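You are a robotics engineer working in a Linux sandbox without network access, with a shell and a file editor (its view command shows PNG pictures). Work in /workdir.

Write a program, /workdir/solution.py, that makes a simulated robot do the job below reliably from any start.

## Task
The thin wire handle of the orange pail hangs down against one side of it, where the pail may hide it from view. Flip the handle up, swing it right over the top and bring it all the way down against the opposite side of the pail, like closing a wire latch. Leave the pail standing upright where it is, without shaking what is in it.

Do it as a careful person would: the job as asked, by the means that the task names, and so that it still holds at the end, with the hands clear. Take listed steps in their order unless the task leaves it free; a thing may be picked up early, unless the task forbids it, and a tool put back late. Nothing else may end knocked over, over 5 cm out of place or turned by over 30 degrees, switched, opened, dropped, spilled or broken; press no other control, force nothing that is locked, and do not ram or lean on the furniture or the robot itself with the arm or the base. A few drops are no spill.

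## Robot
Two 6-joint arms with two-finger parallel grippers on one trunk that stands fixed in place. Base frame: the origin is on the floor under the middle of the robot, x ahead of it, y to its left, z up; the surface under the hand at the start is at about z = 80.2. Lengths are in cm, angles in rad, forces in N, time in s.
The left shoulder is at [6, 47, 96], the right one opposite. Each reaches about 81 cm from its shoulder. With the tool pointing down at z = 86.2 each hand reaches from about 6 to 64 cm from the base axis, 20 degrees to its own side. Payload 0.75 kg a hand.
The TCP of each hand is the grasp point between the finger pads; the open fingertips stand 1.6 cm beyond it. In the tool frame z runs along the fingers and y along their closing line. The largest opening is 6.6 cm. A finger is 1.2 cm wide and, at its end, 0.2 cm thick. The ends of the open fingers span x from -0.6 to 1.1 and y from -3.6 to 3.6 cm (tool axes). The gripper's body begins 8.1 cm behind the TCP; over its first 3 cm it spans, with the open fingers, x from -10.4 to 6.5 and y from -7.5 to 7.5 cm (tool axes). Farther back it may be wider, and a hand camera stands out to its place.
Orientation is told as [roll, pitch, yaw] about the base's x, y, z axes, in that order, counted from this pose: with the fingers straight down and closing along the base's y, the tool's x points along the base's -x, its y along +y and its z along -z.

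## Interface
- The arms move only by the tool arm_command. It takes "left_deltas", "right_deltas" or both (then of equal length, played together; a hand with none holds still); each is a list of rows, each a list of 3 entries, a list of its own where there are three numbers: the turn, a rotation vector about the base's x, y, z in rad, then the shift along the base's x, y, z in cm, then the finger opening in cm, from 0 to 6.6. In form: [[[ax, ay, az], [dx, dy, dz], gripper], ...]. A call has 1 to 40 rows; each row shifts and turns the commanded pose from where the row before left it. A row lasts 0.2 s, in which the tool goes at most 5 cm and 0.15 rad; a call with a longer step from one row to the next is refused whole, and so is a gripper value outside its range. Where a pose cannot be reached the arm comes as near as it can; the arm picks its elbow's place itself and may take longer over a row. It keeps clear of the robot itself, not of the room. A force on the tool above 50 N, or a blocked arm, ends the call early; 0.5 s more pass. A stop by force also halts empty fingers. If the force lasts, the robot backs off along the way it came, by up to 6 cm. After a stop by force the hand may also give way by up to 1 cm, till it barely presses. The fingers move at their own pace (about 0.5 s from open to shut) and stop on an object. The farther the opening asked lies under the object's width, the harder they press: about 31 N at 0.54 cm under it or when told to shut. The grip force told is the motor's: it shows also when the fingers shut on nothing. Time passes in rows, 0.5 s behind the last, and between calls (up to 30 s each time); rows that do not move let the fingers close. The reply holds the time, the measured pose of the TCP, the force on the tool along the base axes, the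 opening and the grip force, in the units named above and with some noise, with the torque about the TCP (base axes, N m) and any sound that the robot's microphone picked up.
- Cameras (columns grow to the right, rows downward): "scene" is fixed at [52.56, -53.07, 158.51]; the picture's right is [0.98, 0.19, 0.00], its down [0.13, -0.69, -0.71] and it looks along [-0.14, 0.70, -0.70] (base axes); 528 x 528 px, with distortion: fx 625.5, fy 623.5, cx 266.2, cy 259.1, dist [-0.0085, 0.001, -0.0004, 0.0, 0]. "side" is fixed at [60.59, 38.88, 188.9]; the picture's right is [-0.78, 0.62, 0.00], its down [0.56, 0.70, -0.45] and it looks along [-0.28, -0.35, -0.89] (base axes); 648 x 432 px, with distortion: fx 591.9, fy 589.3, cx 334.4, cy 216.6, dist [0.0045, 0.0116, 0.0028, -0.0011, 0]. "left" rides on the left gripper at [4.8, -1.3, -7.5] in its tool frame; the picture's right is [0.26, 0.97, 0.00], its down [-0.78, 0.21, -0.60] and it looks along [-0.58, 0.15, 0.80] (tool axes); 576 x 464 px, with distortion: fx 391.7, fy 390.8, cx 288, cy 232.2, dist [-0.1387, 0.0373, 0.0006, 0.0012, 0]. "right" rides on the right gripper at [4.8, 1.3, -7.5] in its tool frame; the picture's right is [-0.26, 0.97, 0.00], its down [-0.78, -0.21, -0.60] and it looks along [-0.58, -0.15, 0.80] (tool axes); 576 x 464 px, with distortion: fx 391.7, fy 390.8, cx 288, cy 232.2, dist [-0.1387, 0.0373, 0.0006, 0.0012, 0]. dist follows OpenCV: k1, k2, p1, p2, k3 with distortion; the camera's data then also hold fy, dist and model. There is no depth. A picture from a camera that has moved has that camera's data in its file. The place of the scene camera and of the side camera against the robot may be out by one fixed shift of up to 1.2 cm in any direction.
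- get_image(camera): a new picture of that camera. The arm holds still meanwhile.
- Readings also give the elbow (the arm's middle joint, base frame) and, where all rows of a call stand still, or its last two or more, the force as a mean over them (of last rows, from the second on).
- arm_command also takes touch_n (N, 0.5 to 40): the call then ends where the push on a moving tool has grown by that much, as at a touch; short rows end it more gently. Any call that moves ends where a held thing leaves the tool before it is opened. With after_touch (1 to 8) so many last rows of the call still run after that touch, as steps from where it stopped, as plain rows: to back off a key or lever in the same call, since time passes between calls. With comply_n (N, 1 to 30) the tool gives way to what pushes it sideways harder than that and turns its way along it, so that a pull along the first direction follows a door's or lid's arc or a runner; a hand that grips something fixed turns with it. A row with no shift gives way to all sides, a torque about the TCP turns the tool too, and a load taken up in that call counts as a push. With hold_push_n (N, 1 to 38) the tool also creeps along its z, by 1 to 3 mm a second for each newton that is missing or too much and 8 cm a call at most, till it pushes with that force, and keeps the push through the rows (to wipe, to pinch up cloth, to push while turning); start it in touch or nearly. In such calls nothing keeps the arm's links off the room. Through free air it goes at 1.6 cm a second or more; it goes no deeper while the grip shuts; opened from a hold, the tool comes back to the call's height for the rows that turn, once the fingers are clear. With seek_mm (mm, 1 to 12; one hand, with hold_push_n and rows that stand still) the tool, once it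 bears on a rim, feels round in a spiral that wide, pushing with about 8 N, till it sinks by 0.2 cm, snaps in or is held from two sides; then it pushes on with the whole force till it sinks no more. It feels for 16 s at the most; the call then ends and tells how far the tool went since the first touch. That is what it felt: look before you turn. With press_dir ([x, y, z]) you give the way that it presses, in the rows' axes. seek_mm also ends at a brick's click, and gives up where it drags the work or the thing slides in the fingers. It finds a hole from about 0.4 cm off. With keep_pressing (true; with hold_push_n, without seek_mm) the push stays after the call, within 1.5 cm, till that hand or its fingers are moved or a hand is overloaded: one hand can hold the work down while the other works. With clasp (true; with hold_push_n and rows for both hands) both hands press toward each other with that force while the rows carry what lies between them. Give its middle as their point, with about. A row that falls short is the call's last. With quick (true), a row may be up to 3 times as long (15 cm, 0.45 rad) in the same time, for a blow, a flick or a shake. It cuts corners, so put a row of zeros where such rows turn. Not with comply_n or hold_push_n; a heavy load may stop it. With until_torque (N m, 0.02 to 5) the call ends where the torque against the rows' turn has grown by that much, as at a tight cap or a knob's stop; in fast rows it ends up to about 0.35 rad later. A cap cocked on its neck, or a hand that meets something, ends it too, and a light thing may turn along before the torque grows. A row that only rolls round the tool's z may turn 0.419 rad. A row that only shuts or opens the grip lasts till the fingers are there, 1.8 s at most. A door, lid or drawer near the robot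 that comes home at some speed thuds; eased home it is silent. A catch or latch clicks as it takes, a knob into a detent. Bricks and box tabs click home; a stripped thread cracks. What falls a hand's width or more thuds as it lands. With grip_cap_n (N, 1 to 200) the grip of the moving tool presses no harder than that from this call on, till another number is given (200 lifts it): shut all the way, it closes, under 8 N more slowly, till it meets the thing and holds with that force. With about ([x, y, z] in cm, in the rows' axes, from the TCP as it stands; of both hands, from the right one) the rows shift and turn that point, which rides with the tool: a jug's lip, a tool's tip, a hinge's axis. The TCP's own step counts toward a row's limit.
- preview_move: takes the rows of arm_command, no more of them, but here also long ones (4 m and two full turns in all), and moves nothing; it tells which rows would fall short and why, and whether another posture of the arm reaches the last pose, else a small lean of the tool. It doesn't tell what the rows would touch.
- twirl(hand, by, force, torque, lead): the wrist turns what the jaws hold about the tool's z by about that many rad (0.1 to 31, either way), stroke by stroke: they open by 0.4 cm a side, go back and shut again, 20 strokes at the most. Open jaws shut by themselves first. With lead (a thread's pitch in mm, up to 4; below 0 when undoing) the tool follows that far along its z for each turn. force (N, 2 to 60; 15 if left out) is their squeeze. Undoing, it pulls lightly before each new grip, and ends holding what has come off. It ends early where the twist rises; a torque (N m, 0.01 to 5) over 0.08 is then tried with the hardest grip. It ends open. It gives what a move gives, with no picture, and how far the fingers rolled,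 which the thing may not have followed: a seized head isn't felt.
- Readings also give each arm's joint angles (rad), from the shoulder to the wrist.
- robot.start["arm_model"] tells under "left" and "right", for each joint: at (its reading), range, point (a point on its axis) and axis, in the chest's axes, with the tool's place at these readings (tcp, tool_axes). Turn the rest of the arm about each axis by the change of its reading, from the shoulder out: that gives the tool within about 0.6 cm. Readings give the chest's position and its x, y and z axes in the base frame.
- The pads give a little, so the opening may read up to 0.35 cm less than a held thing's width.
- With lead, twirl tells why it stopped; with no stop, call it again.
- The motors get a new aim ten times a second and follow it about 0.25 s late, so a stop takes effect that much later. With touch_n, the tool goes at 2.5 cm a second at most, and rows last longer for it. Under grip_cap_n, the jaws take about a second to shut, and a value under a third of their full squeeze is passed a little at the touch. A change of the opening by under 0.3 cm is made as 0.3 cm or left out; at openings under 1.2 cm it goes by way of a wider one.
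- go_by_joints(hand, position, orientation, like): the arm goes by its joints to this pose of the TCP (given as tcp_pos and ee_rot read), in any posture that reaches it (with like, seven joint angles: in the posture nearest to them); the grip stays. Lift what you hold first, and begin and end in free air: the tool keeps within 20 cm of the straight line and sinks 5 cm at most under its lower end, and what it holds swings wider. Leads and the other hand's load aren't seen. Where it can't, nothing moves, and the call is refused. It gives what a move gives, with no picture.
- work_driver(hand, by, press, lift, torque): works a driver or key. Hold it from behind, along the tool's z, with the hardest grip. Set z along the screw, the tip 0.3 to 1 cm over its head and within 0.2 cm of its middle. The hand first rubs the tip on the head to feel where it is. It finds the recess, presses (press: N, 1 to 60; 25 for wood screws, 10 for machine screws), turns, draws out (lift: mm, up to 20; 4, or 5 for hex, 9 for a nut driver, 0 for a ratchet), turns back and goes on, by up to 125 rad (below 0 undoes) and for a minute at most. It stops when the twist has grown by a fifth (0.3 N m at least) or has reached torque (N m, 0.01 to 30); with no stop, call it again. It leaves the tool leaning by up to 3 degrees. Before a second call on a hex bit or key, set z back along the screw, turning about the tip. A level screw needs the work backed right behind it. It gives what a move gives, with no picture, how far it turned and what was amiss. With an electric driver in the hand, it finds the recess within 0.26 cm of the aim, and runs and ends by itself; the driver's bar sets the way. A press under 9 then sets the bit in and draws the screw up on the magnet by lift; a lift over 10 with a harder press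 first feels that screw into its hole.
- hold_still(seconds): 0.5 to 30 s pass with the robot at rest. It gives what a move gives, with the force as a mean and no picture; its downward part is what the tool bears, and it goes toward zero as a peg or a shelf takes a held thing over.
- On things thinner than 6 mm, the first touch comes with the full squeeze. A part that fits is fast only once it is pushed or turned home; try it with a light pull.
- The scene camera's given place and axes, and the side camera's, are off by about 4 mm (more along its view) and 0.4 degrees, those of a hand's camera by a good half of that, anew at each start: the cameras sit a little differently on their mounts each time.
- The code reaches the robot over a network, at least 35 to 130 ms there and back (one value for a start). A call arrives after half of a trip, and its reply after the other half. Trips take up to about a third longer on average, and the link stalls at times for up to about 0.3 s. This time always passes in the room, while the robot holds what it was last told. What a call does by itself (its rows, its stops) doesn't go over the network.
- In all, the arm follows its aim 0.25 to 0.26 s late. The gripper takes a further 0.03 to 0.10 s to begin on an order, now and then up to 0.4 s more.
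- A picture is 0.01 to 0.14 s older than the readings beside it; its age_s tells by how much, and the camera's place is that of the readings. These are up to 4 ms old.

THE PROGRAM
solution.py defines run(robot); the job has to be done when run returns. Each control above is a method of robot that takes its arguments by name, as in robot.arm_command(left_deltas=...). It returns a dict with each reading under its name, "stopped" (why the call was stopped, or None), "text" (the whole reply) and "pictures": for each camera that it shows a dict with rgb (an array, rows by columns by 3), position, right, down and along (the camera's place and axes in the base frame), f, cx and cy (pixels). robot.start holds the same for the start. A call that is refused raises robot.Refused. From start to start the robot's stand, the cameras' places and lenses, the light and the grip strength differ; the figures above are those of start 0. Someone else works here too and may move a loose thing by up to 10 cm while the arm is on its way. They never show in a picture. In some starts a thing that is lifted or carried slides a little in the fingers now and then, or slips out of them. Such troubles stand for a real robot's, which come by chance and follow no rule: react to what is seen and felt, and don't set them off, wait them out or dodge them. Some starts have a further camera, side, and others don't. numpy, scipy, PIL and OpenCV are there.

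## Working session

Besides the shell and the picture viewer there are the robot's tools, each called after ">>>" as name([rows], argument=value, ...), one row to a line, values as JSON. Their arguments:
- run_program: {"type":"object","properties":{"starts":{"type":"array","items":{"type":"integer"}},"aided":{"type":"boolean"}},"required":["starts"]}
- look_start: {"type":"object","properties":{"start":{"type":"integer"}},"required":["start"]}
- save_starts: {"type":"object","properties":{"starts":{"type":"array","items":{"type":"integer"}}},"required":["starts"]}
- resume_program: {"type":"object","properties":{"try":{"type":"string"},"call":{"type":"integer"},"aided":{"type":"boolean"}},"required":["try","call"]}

Start 0 reads:
time: 0.0
left_tcp_pos: [30.03, 47.04, 115.72]
left_ee_rot: [-0.002, 0.009, -0.002]
left_ft_force: [-1.3, 0.0, 0.2]
left_moment: [0.04, 0.06, 0.03]
left_opening: 6.6
left_finger_force: 0.1
left_joint angles: [-0.003, -0.337, 0.0, 1.588, 0.002, 1.899, -0.003]
left_elbow: [1.69, 47.01, 126.3]
right_tcp_pos: [25.23, -14.34, 120.69]
right_ee_rot: [-0.003, 0.003, 0.0]
right_ft_force: [0.0, 0.7, 0.1]
right_moment: [0.03, -0.02, 0.01]
right_opening: 6.6
right_finger_force: 0.1
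right_joint angles: [1.038, 0.257, 0.0, 0.705, 0.002, 2.183, 1.038]
right_elbow: [12.79, -35.51, 123.49]
chest position: [0.02, -0.0, 96.0]
chest axes: [[1.0, 0.0, 0.0], [0.0, 1.0, 0.0], [0.0, 0.0, 1.0]]
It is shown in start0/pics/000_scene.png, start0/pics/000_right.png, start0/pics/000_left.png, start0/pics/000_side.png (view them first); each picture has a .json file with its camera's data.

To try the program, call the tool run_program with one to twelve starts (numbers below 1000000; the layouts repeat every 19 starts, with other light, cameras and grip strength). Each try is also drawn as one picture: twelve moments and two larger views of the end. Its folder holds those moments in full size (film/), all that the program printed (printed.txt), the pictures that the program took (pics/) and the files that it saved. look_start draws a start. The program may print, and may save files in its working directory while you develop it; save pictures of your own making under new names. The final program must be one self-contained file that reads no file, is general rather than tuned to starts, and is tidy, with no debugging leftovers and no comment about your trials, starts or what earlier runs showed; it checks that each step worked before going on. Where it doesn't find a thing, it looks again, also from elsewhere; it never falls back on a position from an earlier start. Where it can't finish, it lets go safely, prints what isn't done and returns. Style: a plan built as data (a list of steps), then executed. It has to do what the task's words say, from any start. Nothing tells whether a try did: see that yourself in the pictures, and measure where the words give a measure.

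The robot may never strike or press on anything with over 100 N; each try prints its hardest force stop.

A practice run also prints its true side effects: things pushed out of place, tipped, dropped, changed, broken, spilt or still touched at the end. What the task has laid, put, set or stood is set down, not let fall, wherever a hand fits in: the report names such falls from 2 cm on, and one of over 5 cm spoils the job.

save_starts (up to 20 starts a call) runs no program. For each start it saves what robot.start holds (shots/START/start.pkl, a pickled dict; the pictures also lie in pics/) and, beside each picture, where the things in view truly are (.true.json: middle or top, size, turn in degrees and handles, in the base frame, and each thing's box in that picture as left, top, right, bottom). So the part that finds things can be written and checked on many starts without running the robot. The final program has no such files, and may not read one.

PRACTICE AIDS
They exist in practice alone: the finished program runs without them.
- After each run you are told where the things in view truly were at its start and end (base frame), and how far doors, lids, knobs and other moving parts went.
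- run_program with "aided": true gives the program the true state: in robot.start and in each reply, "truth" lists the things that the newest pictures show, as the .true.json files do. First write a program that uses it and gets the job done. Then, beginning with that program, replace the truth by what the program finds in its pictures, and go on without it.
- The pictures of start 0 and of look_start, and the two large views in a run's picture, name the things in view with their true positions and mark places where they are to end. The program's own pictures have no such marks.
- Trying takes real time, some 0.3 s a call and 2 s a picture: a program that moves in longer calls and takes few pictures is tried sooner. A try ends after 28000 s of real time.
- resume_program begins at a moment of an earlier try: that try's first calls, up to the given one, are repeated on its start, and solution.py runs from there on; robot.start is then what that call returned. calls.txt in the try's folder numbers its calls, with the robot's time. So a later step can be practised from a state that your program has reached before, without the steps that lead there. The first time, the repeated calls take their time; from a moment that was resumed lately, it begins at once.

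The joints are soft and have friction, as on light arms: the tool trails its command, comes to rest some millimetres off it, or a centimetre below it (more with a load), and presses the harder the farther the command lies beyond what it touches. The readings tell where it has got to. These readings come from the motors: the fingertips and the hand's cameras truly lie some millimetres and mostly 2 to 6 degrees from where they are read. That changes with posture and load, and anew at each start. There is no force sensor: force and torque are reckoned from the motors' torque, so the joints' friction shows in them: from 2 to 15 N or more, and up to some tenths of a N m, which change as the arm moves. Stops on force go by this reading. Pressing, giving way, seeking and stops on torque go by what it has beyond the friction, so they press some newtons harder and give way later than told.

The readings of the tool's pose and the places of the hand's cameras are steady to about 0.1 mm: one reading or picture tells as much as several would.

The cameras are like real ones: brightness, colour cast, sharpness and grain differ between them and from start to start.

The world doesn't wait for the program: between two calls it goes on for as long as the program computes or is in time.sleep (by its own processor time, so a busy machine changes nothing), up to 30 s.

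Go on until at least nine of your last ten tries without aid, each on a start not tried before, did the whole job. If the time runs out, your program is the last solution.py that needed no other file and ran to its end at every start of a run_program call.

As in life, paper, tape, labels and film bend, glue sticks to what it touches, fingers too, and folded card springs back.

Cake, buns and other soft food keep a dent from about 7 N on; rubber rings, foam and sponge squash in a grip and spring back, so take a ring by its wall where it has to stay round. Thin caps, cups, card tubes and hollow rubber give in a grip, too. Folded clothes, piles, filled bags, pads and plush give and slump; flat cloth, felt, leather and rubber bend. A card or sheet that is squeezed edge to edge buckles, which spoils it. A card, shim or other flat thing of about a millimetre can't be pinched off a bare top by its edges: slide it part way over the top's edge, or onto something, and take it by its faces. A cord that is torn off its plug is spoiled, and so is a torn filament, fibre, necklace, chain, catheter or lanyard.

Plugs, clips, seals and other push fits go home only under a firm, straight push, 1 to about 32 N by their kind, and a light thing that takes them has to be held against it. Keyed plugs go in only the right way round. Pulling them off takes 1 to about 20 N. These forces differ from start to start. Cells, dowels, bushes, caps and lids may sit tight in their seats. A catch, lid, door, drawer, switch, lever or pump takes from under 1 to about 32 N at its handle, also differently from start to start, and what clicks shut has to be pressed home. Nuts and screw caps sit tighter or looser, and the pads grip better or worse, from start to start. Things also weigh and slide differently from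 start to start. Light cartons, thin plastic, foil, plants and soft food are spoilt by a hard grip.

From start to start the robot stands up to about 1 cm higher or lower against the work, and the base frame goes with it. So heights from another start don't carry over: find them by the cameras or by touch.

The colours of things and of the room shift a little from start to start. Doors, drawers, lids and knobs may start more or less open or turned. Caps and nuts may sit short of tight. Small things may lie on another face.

```bash
cd /workdir; ls -laR . | head -60; for f in start0/pics/*.json; do echo $f; cat $f; echo; done; nproc; python3 -V
```

```text
.:
total 16
drwxr-xr-x  4 agent agent 4096 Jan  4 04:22 .
drwxr-xr-x 22 root  root  4096 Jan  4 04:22 ..
drwxr-xr-x  2 agent agent 4096 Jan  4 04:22 pics
drwxr-xr-x  3 agent agent 4096 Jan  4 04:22 start0

./pics:
total 8
drwxr-xr-x 2 agent agent 4096 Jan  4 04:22 .
drwxr-xr-x 4 agent agent 4096 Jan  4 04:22 ..

./start0:
total 12
drwxr-xr-x 3 agent agent 4096 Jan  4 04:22 .
drwxr-xr-x 4 agent agent 4096 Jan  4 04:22 ..
drwxr-xr-x 2 agent agent 4096 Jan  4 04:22 pics

./start0/pics:
total 1484
drwxr-xr-x 2 agent agent   4096 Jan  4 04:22 .
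drwxr-xr-x 3 agent agent   4096 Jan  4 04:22 ..
-rw-r--r-- 1 agent agent    270 Jan  1  1970 000_left.json
-rw-r--r-- 1 agent agent 385851 Jan  1  1970 000_left.png
-rw-r--r-- 1 agent agent    276 Jan  1  1970 000_right.json
-rw-r--r-- 1 agent agent 329795 Jan  1  1970 000_right.png
-rw-r--r-- 1 agent agent    269 Jan  1  1970 000_scene.json
-rw-r--r-- 1 agent agent 368562 Jan  1  1970 000_scene.png
-rw-r--r-- 1 agent agent    272 Jan  1  1970 000_side.json
-rw-r--r-- 1 agent agent 401761 Jan  1  1970 000_side.png
start0/pics/000_left.json
{"position": [25.33, 45.9, 123.27], "right": [-0.2548, 0.967, 0.001], "down": [0.7814, 0.2052, 0.5893], "along": [0.5697, 0.1509, -0.808], "f": 391.7, "cx": 288.0, "cy": 232.2, "fy": 390.8, "dist": [-0.1387, 0.0373, 0.0006, 0.0012, 0], "model": "radial", "age_s": 0.091}
start0/pics/000_right.json
{"position": [20.45, -13.17, 128.21], "right": [0.2558, 0.9667, -0.0036], "down": [0.7779, -0.2035, 0.5945], "along": [0.5741, -0.1549, -0.804], "f": 391.7, "cx": 288.0, "cy": 232.2, "fy": 390.8, "dist": [-0.1387, 0.0373, 0.0006, 0.0012, 0], "model": "radial", "age_s": 0.104}
start0/pics/000_scene.json
{"position": [52.56, -53.07, 158.51], "right": [0.982, 0.1891, 0.0], "down": [0.1325, -0.6878, -0.7137], "along": [-0.135, 0.7008, -0.7004], "f": 625.5, "cx": 266.2, "cy": 259.1, "fy": 623.5, "dist": [-0.0085, 0.001, -0.0004, 0.0, 0], "model": "radial", "age_s": 0.081}
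start0/pics/000_side.json
{"position": [60.59, 38.88, 188.9], "right": [-0.782, 0.6233, 0.0], "down": [0.5576, 0.6995, -0.4469], "along": [-0.2786, -0.3495, -0.8946], "f": 591.9, "cx": 334.4, "cy": 216.6, "fy": 589.3, "dist": [0.0045, 0.0116, 0.0028, -0.0011, 0], "model": "radial", "age_s": 0.095}
2
Python 3.13.15
```

View /workdir/start0/pics/000_scene.png

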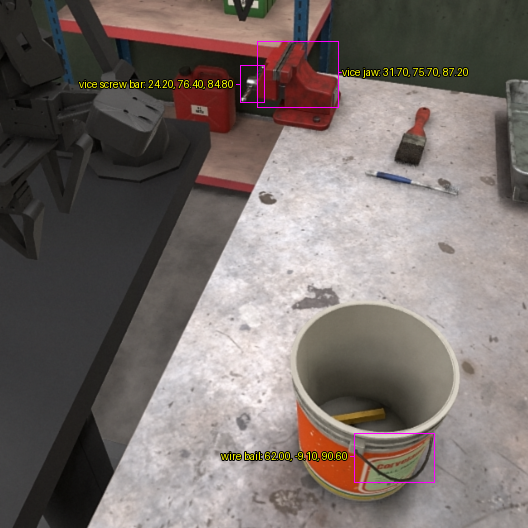

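View /workdir/start0/pics/000_right.png

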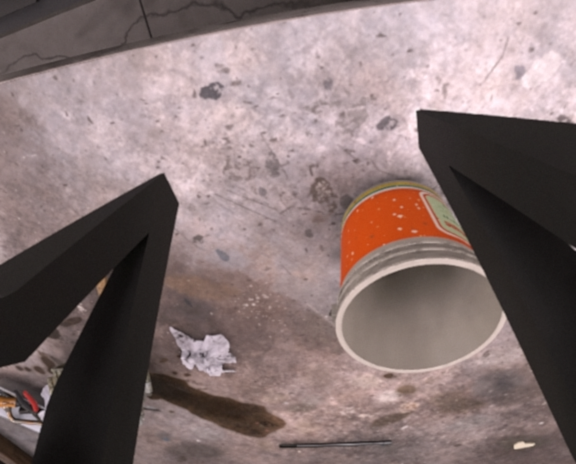

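View /workdir/start0/pics/000_left.png

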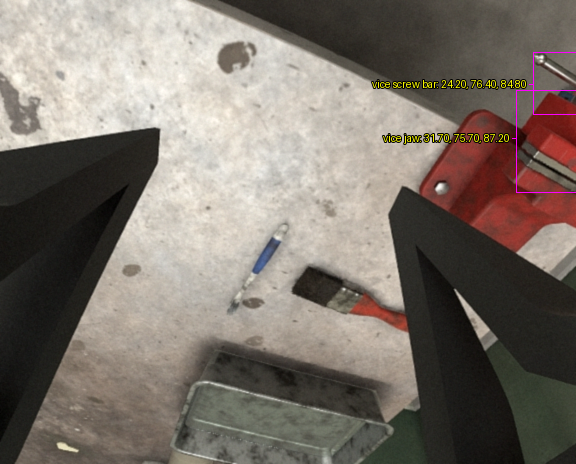

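View /workdir/start0/pics/000_side.png

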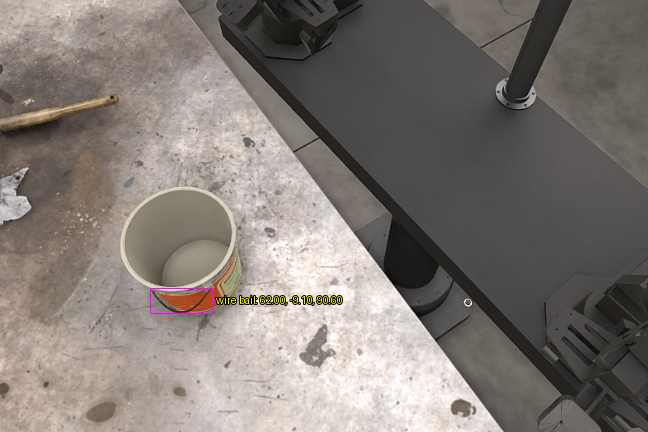

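>>> save_starts(starts=[0,1,2,3,4,5,6,7,8,9,10,11,12,13,14,15,16,17,18])

```text
shots/0: start.pkl, pics/000_scene.true.json, pics/000_right.true.json, pics/000_left.true.json, pics/000_side.true.json
shots/1: start.pkl, pics/000_scene.true.json, pics/000_right.true.json, pics/000_left.true.json, pics/000_side.true.json
shots/2: start.pkl, pics/000_scene.true.json, pics/000_right.true.json, pics/000_left.true.json, pics/000_side.true.json
shots/3: start.pkl, pics/000_scene.true.json, pics/000_right.true.json, pics/000_left.true.json, pics/000_side.true.json
shots/4: start.pkl, pics/000_scene.true.json, pics/000_right.true.json, pics/000_left.true.json, pics/000_side.true.json
shots/5: start.pkl, pics/000_scene.true.json, pics/000_right.true.json, pics/000_left.true.json, pics/000_side.true.json
shots/6: start.pkl, pics/000_scene.true.json, pics/000_right.true.json, pics/000_left.true.json, pics/000_side.true.json
shots/7: start.pkl, pics/000_scene.true.json, pics/000_right.true.json, pics/000_left.true.json, pics/000_side.true.json
shots/8: start.pkl, pics/000_scene.true.json, pics/000_right.true.json, pics/000_left.true.json, pics/000_side.true.json
shots/9: start.pkl, pics/000_scene.true.json, pics/000_right.true.json, pics/000_left.true.json, pics/000_side.true.json
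shots/10: start.pkl, pics/000_scene.true.json, pics/000_right.true.json, pics/000_left.true.json, pics/000_side.true.json
shots/11: start.pkl, pics/000_scene.true.json, pics/000_right.true.json, pics/000_left.true.json, pics/000_side.true.json
shots/12: start.pkl, pics/000_scene.true.json, pics/000_right.true.json, pics/000_left.true.json, pics/000_side.true.json
shots/13: start.pkl, pics/000_scene.true.json, pics/000_right.true.json, pics/000_left.true.json, pics/000_side.true.json
shots/14: start.pkl, pics/000_scene.true.json, pics/000_right.true.json, pics/000_left.true.json, pics/000_side.true.json
shots/15: start.pkl, pics/000_scene.true.json, pics/000_right.true.json, pics/000_left.true.json, pics/000_side.true.json
shots/16: start.pkl, pics/000_scene.true.json, pics/000_right.true.json, pics/000_left.true.json, pics/000_side.true.json
shots/17: start.pkl, pics/000_scene.true.json, pics/000_right.true.json, pics/000_left.true.json, pics/000_side.true.json
shots/18: start.pkl, pics/000_scene.true.json, pics/000_right.true.json, pics/000_left.true.json, pics/000_side.true.json
```

```bash
cd /workdir; ls -R shots/0; cat shots/0/pics/*.true.json; python3 -c "
import pickle,numpy as np
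d=pickle.load(open('shots/0/start.pkl','rb'))
for k,v in d.items():
    if k=='pictures':
        for c,p in v.items(): print(c,{a:(b if a!='rgb' else b.shape) for a,b in p.items()})
    else: print(k,v)
"
```

```text
shots/0:
pics
start.pkl

shots/0/pics:
000_left.json
000_left.png
000_left.true.json
000_right.json
000_right.png
000_right.true.json
000_scene.json
000_scene.png
000_scene.true.json
000_side.json
000_side.png
000_side.true.json
{"time_s": 0.0, "things": [{"name": "wire bail", "centre": [62.0, -9.1, 90.6], "handles": [[65.4, -9.4, 86.6]], "moves": "turns", "axis": [-0.08, -1.0, 0.0], "pivot": [56.7, -8.7, 96.7], "now": -139.0, "shut_open": [139.0, 0.0]}, {"name": "vice jaw", "centre": [31.7, 75.7, 87.2], "moves": "slides", "axis": [-1.0, 0.08, 0.0], "now": 0.0, "shut_open": [0.0, 8.0], "box": [516, 90, 591, 192]}, {"name": "vice screw bar", "centre": [24.2, 76.4, 84.8], "handles": [[24.0, 76.4, 84.8]], "moves": "turns", "axis": [-1.0, 0.08, 0.0], "pivot": [25.8, 76.2, 84.8], "now": 0.0, "shut_open": [0.0, 200.0], "box": [533, 52, 588, 114]}]}{"time_s": 0.0, "things": [{"name": "wire bail", "centre": [62.0, -9.1, 90.6], "handles": [[65.4, -9.4, 86.6]], "moves": "turns", "axis": [-0.08, -1.0, 0.0], "pivot": [56.7, -8.7, 96.7], "now": -139.0, "shut_open": [139.0, 0.0]}, {"name": "vice jaw", "centre": [31.7, 75.7, 87.2], "moves": "slides", "axis": [-1.0, 0.08, 0.0], "now": 0.0, "shut_open": [0.0, 8.0]}, {"name": "vice screw bar", "centre": [24.2, 76.4, 84.8], "handles": [[24.0, 76.4, 84.8]], "moves": "turns", "axis": [-1.0, 0.08, 0.0], "pivot": [25.8, 76.2, 84.8], "now": 0.0, "shut_open": [0.0, 200.0]}]}{"time_s": 0.0, "things": [{"name": "wire bail", "centre": [62.0, -9.1, 90.6], "handles": [[65.4, -9.4, 86.6]], "moves": "turns", "axis": [-0.08, -1.0, 0.0], "pivot":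 [56.7, -8.7, 96.7], "now": -139.0, "shut_open": [139.0, 0.0], "box": [354, 433, 434, 482]}, {"name": "vice jaw", "centre": [31.7, 75.7, 87.2], "moves": "slides", "axis": [-1.0, 0.08, 0.0], "now": 0.0, "shut_open": [0.0, 8.0], "box": [257, 41, 338, 107]}, {"name": "vice screw bar", "centre": [24.2, 76.4, 84.8], "handles": [[24.0, 76.4, 84.8]], "moves": "turns", "axis": [-1.0, 0.08, 0.0], "pivot": [25.8, 76.2, 84.8], "now": 0.0, "shut_open": [0.0, 200.0], "box": [240, 65, 264, 102]}]}{"time_s": 0.0, "things": [{"name": "wire bail", "centre": [62.0, -9.1, 90.6], "handles": [[65.4, -9.4, 86.6]], "moves": "turns", "axis": [-0.08, -1.0, 0.0], "pivot": [56.7, -8.7, 96.7], "now": -139.0, "shut_open": [139.0, 0.0], "box": [150, 288, 212, 313]}, {"name": "vice jaw", "centre": [31.7, 75.7, 87.2], "moves": "slides", "axis": [-1.0, 0.08, 0.0], "now": 0.0, "shut_open": [0.0, 8.0]}, {"name": "vice screw bar", "centre": [24.2, 76.4, 84.8], "handles": [[24.0, 76.4, 84.8]], "moves": "turns", "axis": [-1.0, 0.08, 0.0], "pivot": [25.8, 76.2, 84.8], "now": 0.0, "shut_open": [0.0, 200.0]}]}stopped None
text time: 0.0
left_tcp_pos: [30.03, 47.04, 115.72]
left_ee_rot: [-0.002, 0.009, -0.002]
left_ft_force: [-1.3, 0.0, 0.2]
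left_moment: [0.04, 0.06, 0.03]
left_opening: 6.6
left_finger_force: 0.1
left_joint angles: [-0.003, -0.337, 0.0, 1.588, 0.002, 1.899, -0.003]
left_elbow: [1.69, 47.01, 126.3]
right_tcp_pos: [25.23, -14.34, 120.69]
right_ee_rot: [-0.003, 0.003, 0.0]
right_ft_force: [0.0, 0.7, 0.1]
right_moment: [0.03, -0.02, 0.01]
right_opening: 6.6
right_finger_force: 0.1
right_joint angles: [1.038, 0.257, 0.0, 0.705, 0.002, 2.183, 1.038]
right_elbow: [12.79, -35.51, 123.49]
chest position: [0.02, -0.0, 96.0]
chest axes: [[1.0, 0.0, 0.0], [0.0, 1.0, 0.0], [0.0, 0.0, 1.0]]
time 0.0
left_tcp_pos [30.03, 47.04, 115.72]
left_ee_rot [-0.002, 0.009, -0.002]
left_ft_force [-1.3, 0.0, 0.2]
left_moment [0.04, 0.06, 0.03]
left_opening 6.6
left_finger_force 0.1
left_joint angles [-0.003, -0.337, 0.0, 1.588, 0.002, 1.899, -0.003]
left_elbow [1.69, 47.01, 126.3]
right_tcp_pos [25.23, -14.34, 120.69]
right_ee_rot [-0.003, 0.003, 0.0]
right_ft_force [0.0, 0.7, 0.1]
right_moment [0.03, -0.02, 0.01]
right_opening 6.6
right_finger_force 0.1
right_joint angles [1.038, 0.257, 0.0, 0.705, 0.002, 2.183, 1.038]
right_elbow [12.79, -35.51, 123.49]
chest position [0.02, -0.0, 96.0]
chest axes [[1.0, 0.0, 0.0], [0.0, 1.0, 0.0], [0.0, 0.0, 1.0]]
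scene {'position': array([ 52.56, -53.07, 158.51]), 'right': array([0.982 , 0.1891, 0.    ]), 'down': array([ 0.1325, -0.6878, -0.7137]), 'along': array([-0.135 ,  0.7008, -0.7004]), 'f': 625.5, 'cx': 266.2, 'cy': 259.1, 'fy': 623.5, 'dist': array([-0.0085,  0.001 , -0.0004,  0.    ,  0.    ]), 'model': 'radial', 'age_s': 0.081, 'rgb': (528, 528, 3)}
right {'position': array([ 20.45, -13.17, 128.21]), 'right': array([ 0.2558,  0.9667, -0.0036]), 'down': array([ 0.7779, -0.2035,  0.5945]), 'along': array([ 0.5741, -0.1549, -0.804 ]), 'f': 391.7, 'cx': 288.0, 'cy': 232.2, 'fy': 390.8, 'dist': array([-0.1387,  0.0373,  0.0006,  0.0012,  0.    ]), 'model': 'radial', 'age_s': 0.104, 'rgb': (464, 576, 3)}
left {'position': array([ 25.33,  45.9 , 123.27]), 'right': array([-0.2548,  0.967 ,  0.001 ]), 'down': array([0.7814, 0.2052, 0.5893]), 'along': array([ 0.5697,  0.1509, -0.808 ]), 'f': 391.7, 'cx': 288.0, 'cy': 232.2, 'fy': 390.8, 'dist': array([-0.1387,  0.0373,  0.0006,  0.0012,  0.    ]), 'model': 'radial', 'age_s': 0.091, 'rgb': (464, 576, 3)}
side {'position': array([ 60.59,  38.88, 188.9 ]), 'right': array([-0.782 ,  0.6233,  0.    ]), 'down': array([ 0.5576,  0.6995, -0.4469]), 'along': array([-0.2786, -0.3495, -0.8946]), 'f': 591.9, 'cx': 334.4, 'cy': 216.6, 'fy': 589.3, 'dist': array([ 0.0045,  0.0116,  0.0028, -0.0011,  0.    ]), 'model': 'radial', 'age_s': 0.095, 'rgb': (432, 648, 3)}
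arm_model {'left': {'at': [-0.00279, -0.3365, 0.0, 1.58773, 0.00105, 1.89944, -0.00419], 'range': [[-3.05433, 3.05433], [-1.81514, 1.22173], [0.0, 0.0], [0.03491, 3.10669], [-3.05433, 3.05433], [-1.8326, 2.19911], [-3.05433, 3.05433]], 'point': [[6.0, 47.0, -4.8], [6.0, 47.0, 0.0], [6.0, 47.0, 0.0], [1.72, 46.99, 30.28], [20.71, 47.04, 36.56], [30.2, 47.07, 39.7], [30.1, 47.05, 29.23]], 'axis': [[0.0, 0.0, -1.0], [-0.0027, 1.0, 0.0], [0.0, 0.0, 0.0], [-0.0027, 1.0, 0.0], [-0.9494, -0.0026, -0.314], [-0.0024, 1.0, -0.0011], [0.0092, 0.0011, 1.0]], 'slides': [False, False, False, False, False, False, False], 'tcp': [30.02, 47.04, 19.73], 'tool_axes': [[-1.0, 0.001, 0.0084], [0.001, 1.0, -0.0011], [-0.0084, -0.0011, -1.0]]}, 'right': {'at': [1.03795, 0.25621, 0.0, 0.70599, 0.00227, 2.18358, 1.03795], 'range': [[-3.05433, 3.05433], [-1.81514, 1.22173], [0.0, 0.0], [0.03491, 3.10669], [-3.05433, 3.05433], [-1.8326, 2.19911], [-3.05433, 3.05433]], 'point': [[6.0, -47.0, -4.81], [6.0, -47.0, 0.0], [6.0, -47.0, 0.0], [12.79, -35.49, 27.51], [21.12, -21.35, 38.95], [25.29, -14.29, 44.66], [25.25, -14.32, 34.19]], 'axis': [[0.0, 0.0, 1.0], [-0.8614, 0.508, 0.0], [0.0, 0.0, 0.0], [-0.8614, 0.508, 0.0], [0.4168, 0.7067, 0.5717], [-0.862, 0.5069, 0.0018], [-0.0037, -0.0027, -1.0]], 'slides': [False, False, False, False, False, False, False], 'tcp': [25.23, -14.34, 24.69], 'tool_axes': [[-1.0, -0.0005, 0.0029], [-0.0005, 1.0, -0.0027], [-0.0029, -0.0027, -1.0]]}}
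```

```bash
cd /workdir; python3 -c "
import pickle,numpy as np,json,glob
from PIL import Image
for s in range(19):
    d=pickle.load(open(f'shots/{s}/start.pkl','rb'))
    print(s,list(d['pictures']),d['left_tcp_pos'],d['right_tcp_pos'],d['pictures']['scene']['position'],d['pictures']['scene']['rgb'].shape,d['pictures']['scene']['f'])
    seen={}
    for f in glob.glob(f'shots/{s}/pics/*.true.json'):
        j=json.load(open(f))
        for t in (j if isinstance(j,list) else j.get('things',j)):
            seen[str(t.get('name')) if isinstance(t,dict) else t]=t
    for k,v in seen.items(): print('    ',v)
"
```

```text
0 ['scene', 'right', 'left', 'side'] [30.03, 47.04, 115.72] [25.23, -14.34, 120.69] [ 52.56 -53.07 158.51] (528, 528, 3) 625.5
     {'name': 'wire bail', 'centre': [62.0, -9.1, 90.6], 'handles': [[65.4, -9.4, 86.6]], 'moves': 'turns', 'axis': [-0.08, -1.0, 0.0], 'pivot': [56.7, -8.7, 96.7], 'now': -139.0, 'shut_open': [139.0, 0.0]}
     {'name': 'vice jaw', 'centre': [31.7, 75.7, 87.2], 'moves': 'slides', 'axis': [-1.0, 0.08, 0.0], 'now': 0.0, 'shut_open': [0.0, 8.0], 'box': [516, 90, 591, 192]}
     {'name': 'vice screw bar', 'centre': [24.2, 76.4, 84.8], 'handles': [[24.0, 76.4, 84.8]], 'moves': 'turns', 'axis': [-1.0, 0.08, 0.0], 'pivot': [25.8, 76.2, 84.8], 'now': 0.0, 'shut_open': [0.0, 200.0], 'box': [533, 52, 588, 114]}
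1 ['scene', 'right', 'left', 'side'] [30.04, 46.94, 115.74] [30.01, -29.28, 121.05] [ 85.62 -31.91 181.64] (528, 528, 3) 546.0
     {'name': 'wire bail', 'centre': [64.7, -19.1, 90.7], 'handles': [[68.1, -19.5, 86.8]], 'moves': 'turns', 'axis': [-0.12, -0.99, 0.0], 'pivot': [59.4, -18.5, 96.9], 'now': -139.0, 'shut_open': [139.0, 0.0]}
     {'name': 'vice jaw', 'centre': [37.6, 66.8, 87.4], 'moves': 'slides', 'axis': [-0.99, 0.12, 0.0], 'now': 0.0, 'shut_open': [0.0, 8.0], 'box': [363, 94, 531, 252]}
     {'name': 'vice screw bar', 'centre': [30.1, 67.7, 85.0], 'handles': [[30.0, 67.7, 85.0]], 'moves': 'turns', 'axis': [-0.99, 0.12, 0.0], 'pivot': [31.7, 67.5, 85.0], 'now': 0.0, 'shut_open': [0.0, 200.0], 'box': [408, 58, 533, 134]}
2 ['scene', 'right', 'left', 'side'] [30.0, 46.99, 115.77] [30.01, -46.99, 115.79] [ 23.85 -57.78 182.18] (528, 528, 3) 712.9
     {'name': 'wire bail', 'centre': [60.1, 9.8, 91.0], 'handles': [[63.5, 10.0, 87.0]], 'moves': 'turns', 'axis': [0.08, -1.0, 0.0], 'pivot': [54.7, 9.4, 97.2], 'now': -139.0, 'shut_open': [139.0, 0.0]}
3 ['scene', 'right', 'left', 'side'] [28.82, 20.7, 119.72] [30.05, -46.97, 115.73] [ 74.45  34.69 166.96] (528, 528, 3) 557.6
     {'name': 'wire bail', 'centre': [58.4, 7.2, 89.5], 'handles': [[61.8, 7.1, 85.5]], 'moves': 'turns', 'axis': [0.0, -1.0, 0.0], 'pivot': [53.0, 7.2, 95.6], 'now': -139.0, 'shut_open': [139.0, 0.0]}
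     {'name': 'paint pail', 'centre': [53.0, 7.2, 88.6], 'size': [19.8, 18.1, 19.0], 'yaw': -90.0, 'tilt': 0, 'foot_top_z': [79.1, 98.1], 'box': [96, 127, 206, 332]}
4 ['scene', 'right', 'left', 'side'] [30.73, 28.51, 120.7] [30.0, -46.97, 115.8] [ 88.32  56.06 207.04] (528, 528, 3) 712.9
     {'name': 'wire bail', 'centre': [62.4, 15.2, 90.4], 'handles': [[65.8, 15.6, 86.4]], 'moves': 'turns', 'axis': [0.12, -0.99, 0.0], 'pivot': [57.1, 14.5, 96.5], 'now': -139.0, 'shut_open': [139.0, 0.0], 'box': [162, 241, 170, 247]}
     {'name': 'paint pail', 'centre': [57.1, 14.5, 89.6], 'size': [19.8, 18.1, 19.0], 'yaw': -83.0, 'tilt': 0, 'foot_top_z': [80.0, 99.1], 'box': [-12, 100, 171, 311]}
5 ['scene', 'right', 'left', 'side'] [29.22, 20.16, 119.93] [29.98, -47.04, 115.75] [ 72.21  38.97 165.34] (528, 528, 3) 559.5
     {'name': 'wire bail', 'centre': [57.4, 8.7, 89.7], 'handles': [[60.9, 8.6, 85.7]], 'moves': 'turns', 'axis': [-0.03, -1.0, 0.0], 'pivot': [52.1, 8.9, 95.8], 'now': -139.0, 'shut_open': [139.0, 0.0]}
     {'name': 'paint pail', 'centre': [52.1, 8.9, 88.8], 'size': [19.8, 18.1, 19.0], 'yaw': -92.0, 'tilt': 0, 'foot_top_z': [79.3, 98.3], 'box': [79, 135, 235, 339]}
6 ['scene', 'right', 'left', 'side'] [29.69, 19.46, 120.23] [30.04, -47.0, 115.83] [ 88.62  31.15 167.5 ] (528, 528, 3) 556.7
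     {'name': 'wire bail', 'centre': [63.5, 11.0, 90.0], 'handles': [[67.0, 10.8, 86.1]], 'moves': 'turns', 'axis': [-0.06, -1.0, 0.0], 'pivot': [58.2, 11.3, 96.2], 'now': -139.0, 'shut_open': [139.0, 0.0]}
     {'name': 'paint pail', 'centre': [58.2, 11.3, 89.2], 'size': [19.8, 18.1, 19.0], 'yaw': -94.0, 'tilt': 0, 'foot_top_z': [79.7, 98.7], 'box': [76, 149, 243, 349]}
7 ['scene', 'right', 'left', 'side'] [30.07, 47.03, 119.5] [25.55, -13.72, 120.04] [-23.06 -42.44 188.38] (528, 528, 3) 712.9
     {'name': 'wire bail', 'centre': [60.7, -7.6, 89.8], 'handles': [[64.2, -7.8, 85.8]], 'moves': 'turns', 'axis': [-0.04, -1.0, 0.0], 'pivot': [55.4, -7.4, 95.9], 'now': -139.0, 'shut_open': [139.0, 0.0]}
     {'name': 'vice jaw', 'centre': [26.3, 75.7, 86.4], 'moves': 'slides', 'axis': [-1.0, 0.04, 0.0], 'now': 0.0, 'shut_open': [0.0, 8.0], 'box': [492, 12, 591, 189]}
     {'name': 'paint pail', 'centre': [55.4, -7.4, 89.0], 'size': [19.8, 18.1, 19.0], 'yaw': -92.0, 'tilt': 0, 'foot_top_z': [79.4, 98.5]}
8 ['scene', 'right', 'left', 'side'] [30.02, 47.0, 115.71] [30.0, -47.0, 115.73] [ 12.38  58.63 177.04] (528, 528, 3) 712.9
     {'name': 'wire bail', 'centre': [56.1, -0.8, 90.5], 'handles': [[59.6, -0.8, 86.5]], 'moves': 'turns', 'axis': [0.01, -1.0, 0.0], 'pivot': [50.8, -0.9, 96.6], 'now': -139.0, 'shut_open': [139.0, 0.0]}
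     {'name': 'old toothbrush', 'centre': [50.1, 59.1, 81.0], 'size': [19.0, 1.5, 1.7], 'yaw': -4.0, 'tilt': 0, 'foot_top_z': [80.1, 81.8], 'handles': [[46.3, 59.4, 80.6]], 'box': [321, 131, 382, 256]}
9 ['scene', 'right', 'left', 'side'] [30.01, 47.02, 115.78] [27.66, -22.07, 121.51] [ 93.75  -1.64 179.05] (528, 528, 3) 518.3
     {'name': 'wire bail', 'centre': [62.2, -13.3, 91.2], 'handles': [[65.6, -13.6, 87.2]], 'moves': 'turns', 'axis': [-0.07, -1.0, 0.0], 'pivot': [56.9, -13.0, 97.3], 'now': -139.0, 'shut_open': [139.0, 0.0]}
     {'name': 'vice jaw', 'centre': [30.5, 71.0, 87.8], 'moves': 'slides', 'axis': [-1.0, 0.07, 0.0], 'now': 0.0, 'shut_open': [0.0, 8.0], 'box': [474, 48, 590, 169]}
     {'name': 'vice screw bar', 'centre': [23.0, 71.5, 85.4], 'handles': [[22.8, 71.5, 85.4]], 'moves': 'turns', 'axis': [-1.0, 0.07, 0.0], 'pivot': [24.6, 71.4, 85.4], 'now': 0.0, 'shut_open': [0.0, 200.0], 'box': [486, 6, 586, 76]}
     {'name': 'paint pail', 'centre': [56.9, -13.0, 90.4], 'size': [19.8, 18.1, 19.0], 'yaw': -94.0, 'tilt': 0, 'foot_top_z': [80.8, 99.9]}
10 ['scene', 'right', 'left', 'side'] [30.19, 18.73, 120.42] [30.04, -47.02, 115.72] [ 82.91  23.1  172.49] (528, 528, 3) 575.1
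     {'name': 'wire bail', 'centre': [59.6, 8.4, 90.2], 'handles': [[63.1, 8.6, 86.2]], 'moves': 'turns', 'axis': [0.07, -1.0, 0.0], 'pivot': [54.3, 8.1, 96.3], 'now': -139.0, 'shut_open': [139.0, 0.0]}
     {'name': 'paint pail', 'centre': [54.3, 8.1, 89.3], 'size': [19.8, 18.1, 19.0], 'yaw': -86.0, 'tilt': 0, 'foot_top_z': [79.8, 98.9], 'box': [89, 127, 251, 329]}
11 ['scene', 'right', 'left', 'side'] [30.03, 47.03, 115.77] [26.95, -22.98, 121.55] [ 81.81 -47.89 164.75] (528, 528, 3) 536.0
     {'name': 'wire bail', 'centre': [63.4, -17.5, 91.2], 'handles': [[66.8, -17.9, 87.3]], 'moves': 'turns', 'axis': [-0.11, -0.99, 0.0], 'pivot': [58.1, -16.9, 97.4], 'now': -139.0, 'shut_open': [139.0, 0.0]}
     {'name': 'vice jaw', 'centre': [35.5, 68.2, 87.9], 'moves': 'slides', 'axis': [-0.99, 0.11, 0.0], 'now': 0.0, 'shut_open': [0.0, 8.0], 'box': [422, 70, 584, 199]}
     {'name': 'vice screw bar', 'centre': [28.1, 69.0, 85.5], 'handles': [[27.9, 69.1, 85.5]], 'moves': 'turns', 'axis': [-0.99, 0.11, 0.0], 'pivot': [29.7, 68.9, 85.5], 'now': 0.0, 'shut_open': [0.0, 200.0], 'box': [446, 31, 584, 109]}
12 ['scene', 'right', 'left', 'side'] [29.99, 46.94, 115.73] [25.3, -14.17, 120.56] [ 47.5  -70.61 192.44] (528, 528, 3) 712.9
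     {'name': 'wire bail', 'centre': [60.8, -9.1, 90.4], 'handles': [[64.3, -9.3, 86.4]], 'moves': 'turns', 'axis': [-0.05, -1.0, 0.0], 'pivot': [55.5, -8.8, 96.5], 'now': -139.0, 'shut_open': [139.0, 0.0]}
     {'name': 'vice jaw', 'centre': [27.8, 74.7, 87.0], 'moves': 'slides', 'axis': [-1.0, 0.05, 0.0], 'now': 0.0, 'shut_open': [0.0, 8.0], 'box': [463, 18, 591, 200]}
     {'name': 'vice screw bar', 'centre': [20.3, 75.1, 84.6], 'handles': [[20.1, 75.1, 84.6]], 'moves': 'turns', 'axis': [-1.0, 0.05, 0.0], 'pivot': [21.9, 75.0, 84.6], 'now': 0.0, 'shut_open': [0.0, 200.0], 'box': [534, -4, 584, 38]}
     {'name': 'paint pail', 'centre': [55.5, -8.8, 89.5], 'size': [19.8, 18.1, 19.0], 'yaw': -93.0, 'tilt': 0, 'foot_top_z': [80.0, 99.1]}
     {'name': 'old toothbrush', 'centre': [58.6, 51.1, 80.9], 'size': [19.0, 1.5, 1.7], 'yaw': -8.0, 'tilt': 0, 'foot_top_z': [80.0, 81.7], 'handles': [[54.9, 51.6, 80.5]], 'box': [231, 194, 285, 300]}
13 ['scene', 'right', 'left', 'side'] [30.01, 46.99, 115.77] [30.04, -47.01, 115.76] [-19.6   60.85 207.18] (528, 528, 3) 712.9
     {'name': 'wire bail', 'centre': [54.5, -1.1, 91.1], 'handles': [[57.9, -1.1, 87.1]], 'moves': 'turns', 'axis': [0.0, -1.0, 0.0], 'pivot': [49.1, -1.1, 97.2], 'now': -139.0, 'shut_open': [139.0, 0.0]}
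     {'name': 'old toothbrush', 'centre': [49.1, 58.9, 81.5], 'size': [19.0, 1.5, 1.7], 'yaw': -5.0, 'tilt': 0, 'foot_top_z': [80.7, 82.4], 'handles': [[45.4, 59.2, 81.1]], 'box': [311, 146, 379, 272]}
14 ['scene', 'right', 'left', 'side'] [30.06, 46.96, 119.28] [27.97, -21.7, 119.75] [ 83.98 -29.12 175.41] (528, 528, 3) 516.8
     {'name': 'wire bail', 'centre': [63.1, -14.7, 89.5], 'handles': [[66.6, -15.0, 85.5]], 'moves': 'turns', 'axis': [-0.09, -1.0, 0.0], 'pivot': [57.8, -14.3, 95.6], 'now': -139.0, 'shut_open': [139.0, 0.0]}
     {'name': 'vice jaw', 'centre': [32.9, 70.2, 86.1], 'moves': 'slides', 'axis': [-1.0, 0.09, 0.0], 'now': 0.0, 'shut_open': [0.0, 8.0], 'box': [397, 37, 559, 190]}
     {'name': 'vice screw bar', 'centre': [25.5, 70.8, 83.7], 'handles': [[25.3, 70.8, 83.7]], 'moves': 'turns', 'axis': [-1.0, 0.09, 0.0], 'pivot': [27.1, 70.7, 83.7], 'now': 0.0, 'shut_open': [0.0, 200.0], 'box': [424, 4, 550, 65]}
     {'name': 'paint pail', 'centre': [57.8, -14.3, 88.6], 'size': [19.8, 18.1, 19.0], 'yaw': -95.0, 'tilt': 0, 'foot_top_z': [79.1, 98.1]}
15 ['scene', 'right', 'left', 'side'] [29.32, 19.91, 119.95] [30.0, -47.04, 115.78] [ 20.48  52.28 154.14] (528, 528, 3) 712.7
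     {'name': 'wire bail', 'centre': [62.4, 8.0, 89.7], 'handles': [[65.8, 8.2, 85.7]], 'moves': 'turns', 'axis': [0.06, -1.0, 0.0], 'pivot': [57.0, 7.7, 95.8], 'now': -139.0, 'shut_open': [139.0, 0.0]}
     {'name': 'paint pail', 'centre': [57.0, 7.7, 88.9], 'size': [19.8, 18.1, 19.0], 'yaw': -86.0, 'tilt': 0, 'foot_top_z': [79.3, 98.4], 'box': [67, 147, 205, 346]}
16 ['scene', 'right', 'left', 'side'] [30.03, 47.02, 115.68] [29.68, -19.44, 120.36] [ 88.2  -23.31 177.67] (528, 528, 3) 554.7
     {'name': 'wire bail', 'centre': [63.7, -16.3, 90.1], 'handles': [[67.1, -16.7, 86.1]], 'moves': 'turns', 'axis': [-0.1, -0.99, 0.0], 'pivot': [58.4, -15.8, 96.3], 'now': -139.0, 'shut_open': [139.0, 0.0]}
     {'name': 'vice jaw', 'centre': [34.8, 69.0, 86.8], 'moves': 'slides', 'axis': [-0.99, 0.1, 0.0], 'now': 0.0, 'shut_open': [0.0, 8.0], 'box': [441, 66, 587, 191]}
     {'name': 'vice screw bar', 'centre': [27.3, 69.8, 84.4], 'handles': [[27.1, 69.8, 84.4]], 'moves': 'turns', 'axis': [-0.99, 0.1, 0.0], 'pivot': [28.9, 69.6, 84.4], 'now': 0.0, 'shut_open': [0.0, 200.0], 'box': [454, 27, 586, 105]}
     {'name': 'paint pail', 'centre': [58.4, -15.8, 89.3], 'size': [19.8, 18.1, 19.0], 'yaw': -96.0, 'tilt': 0, 'foot_top_z': [79.8, 98.8]}
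17 ['scene', 'right', 'left', 'side'] [30.37, 18.4, 120.0] [30.04, -46.98, 115.77] [ 26.15  40.2  168.57] (528, 528, 3) 650.7
     {'name': 'wire bail', 'centre': [61.9, 7.7, 89.8], 'handles': [[65.4, 7.9, 85.8]], 'moves': 'turns', 'axis': [0.06, -1.0, 0.0], 'pivot': [56.6, 7.3, 95.9], 'now': -139.0, 'shut_open': [139.0, 0.0]}
     {'name': 'paint pail', 'centre': [56.6, 7.3, 89.0], 'size': [19.8, 18.1, 19.0], 'yaw': -86.0, 'tilt': 0, 'foot_top_z': [79.4, 98.5], 'box': [98, 111, 233, 312]}
18 ['scene', 'right', 'left', 'side'] [30.01, 46.97, 115.72] [28.88, -20.64, 120.72] [ 78.28 -42.29 169.58] (528, 528, 3) 523.6
     {'name': 'wire bail', 'centre': [62.7, -16.3, 90.5], 'handles': [[66.1, -16.7, 86.5]], 'moves': 'turns', 'axis': [-0.11, -0.99, 0.0], 'pivot': [57.4, -15.7, 96.6], 'now': -139.0, 'shut_open': [139.0, 0.0]}
     {'name': 'vice jaw', 'centre': [34.9, 69.4, 87.1], 'moves': 'slides', 'axis': [-0.99, 0.11, 0.0], 'now': 0.0, 'shut_open': [0.0, 8.0], 'box': [390, 63, 568, 220]}
     {'name': 'vice screw bar', 'centre': [27.5, 70.3, 84.7], 'handles': [[27.3, 70.3, 84.7]], 'moves': 'turns', 'axis': [-0.99, 0.11, 0.0], 'pivot': [29.1, 70.1, 84.7], 'now': 0.0, 'shut_open': [0.0, 200.0], 'box': [440, 26, 566, 103]}
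     {'name': 'paint pail', 'centre': [57.4, -15.7, 89.6], 'size': [19.8, 18.1, 19.0], 'yaw': -97.0, 'tilt': 0, 'foot_top_z': [80.1, 99.2]}
```

```bash
cd /workdir; mkdir -p viz; python3 -c "
import pickle,numpy as np
from PIL import Image, ImageDraw
for cam,W,H in (('scene',396,396),('side',396,264)):
    im=Image.new('RGB',(W*5,H*4))
    for s in range(19):
        d=pickle.load(open(f'shots/{s}/start.pkl','rb'))
        p=d['pictures'][cam]
        i=Image.fromarray(p['rgb']).resize((W,H))
        ImageDraw.Draw(i).text((3,3),str(s),fill=(255,255,0))
        im.paste(i,((s%5)*W,(s//5)*H))
    im.save(f'viz/all_{cam}.png')
"
```

```text
(no output)
```

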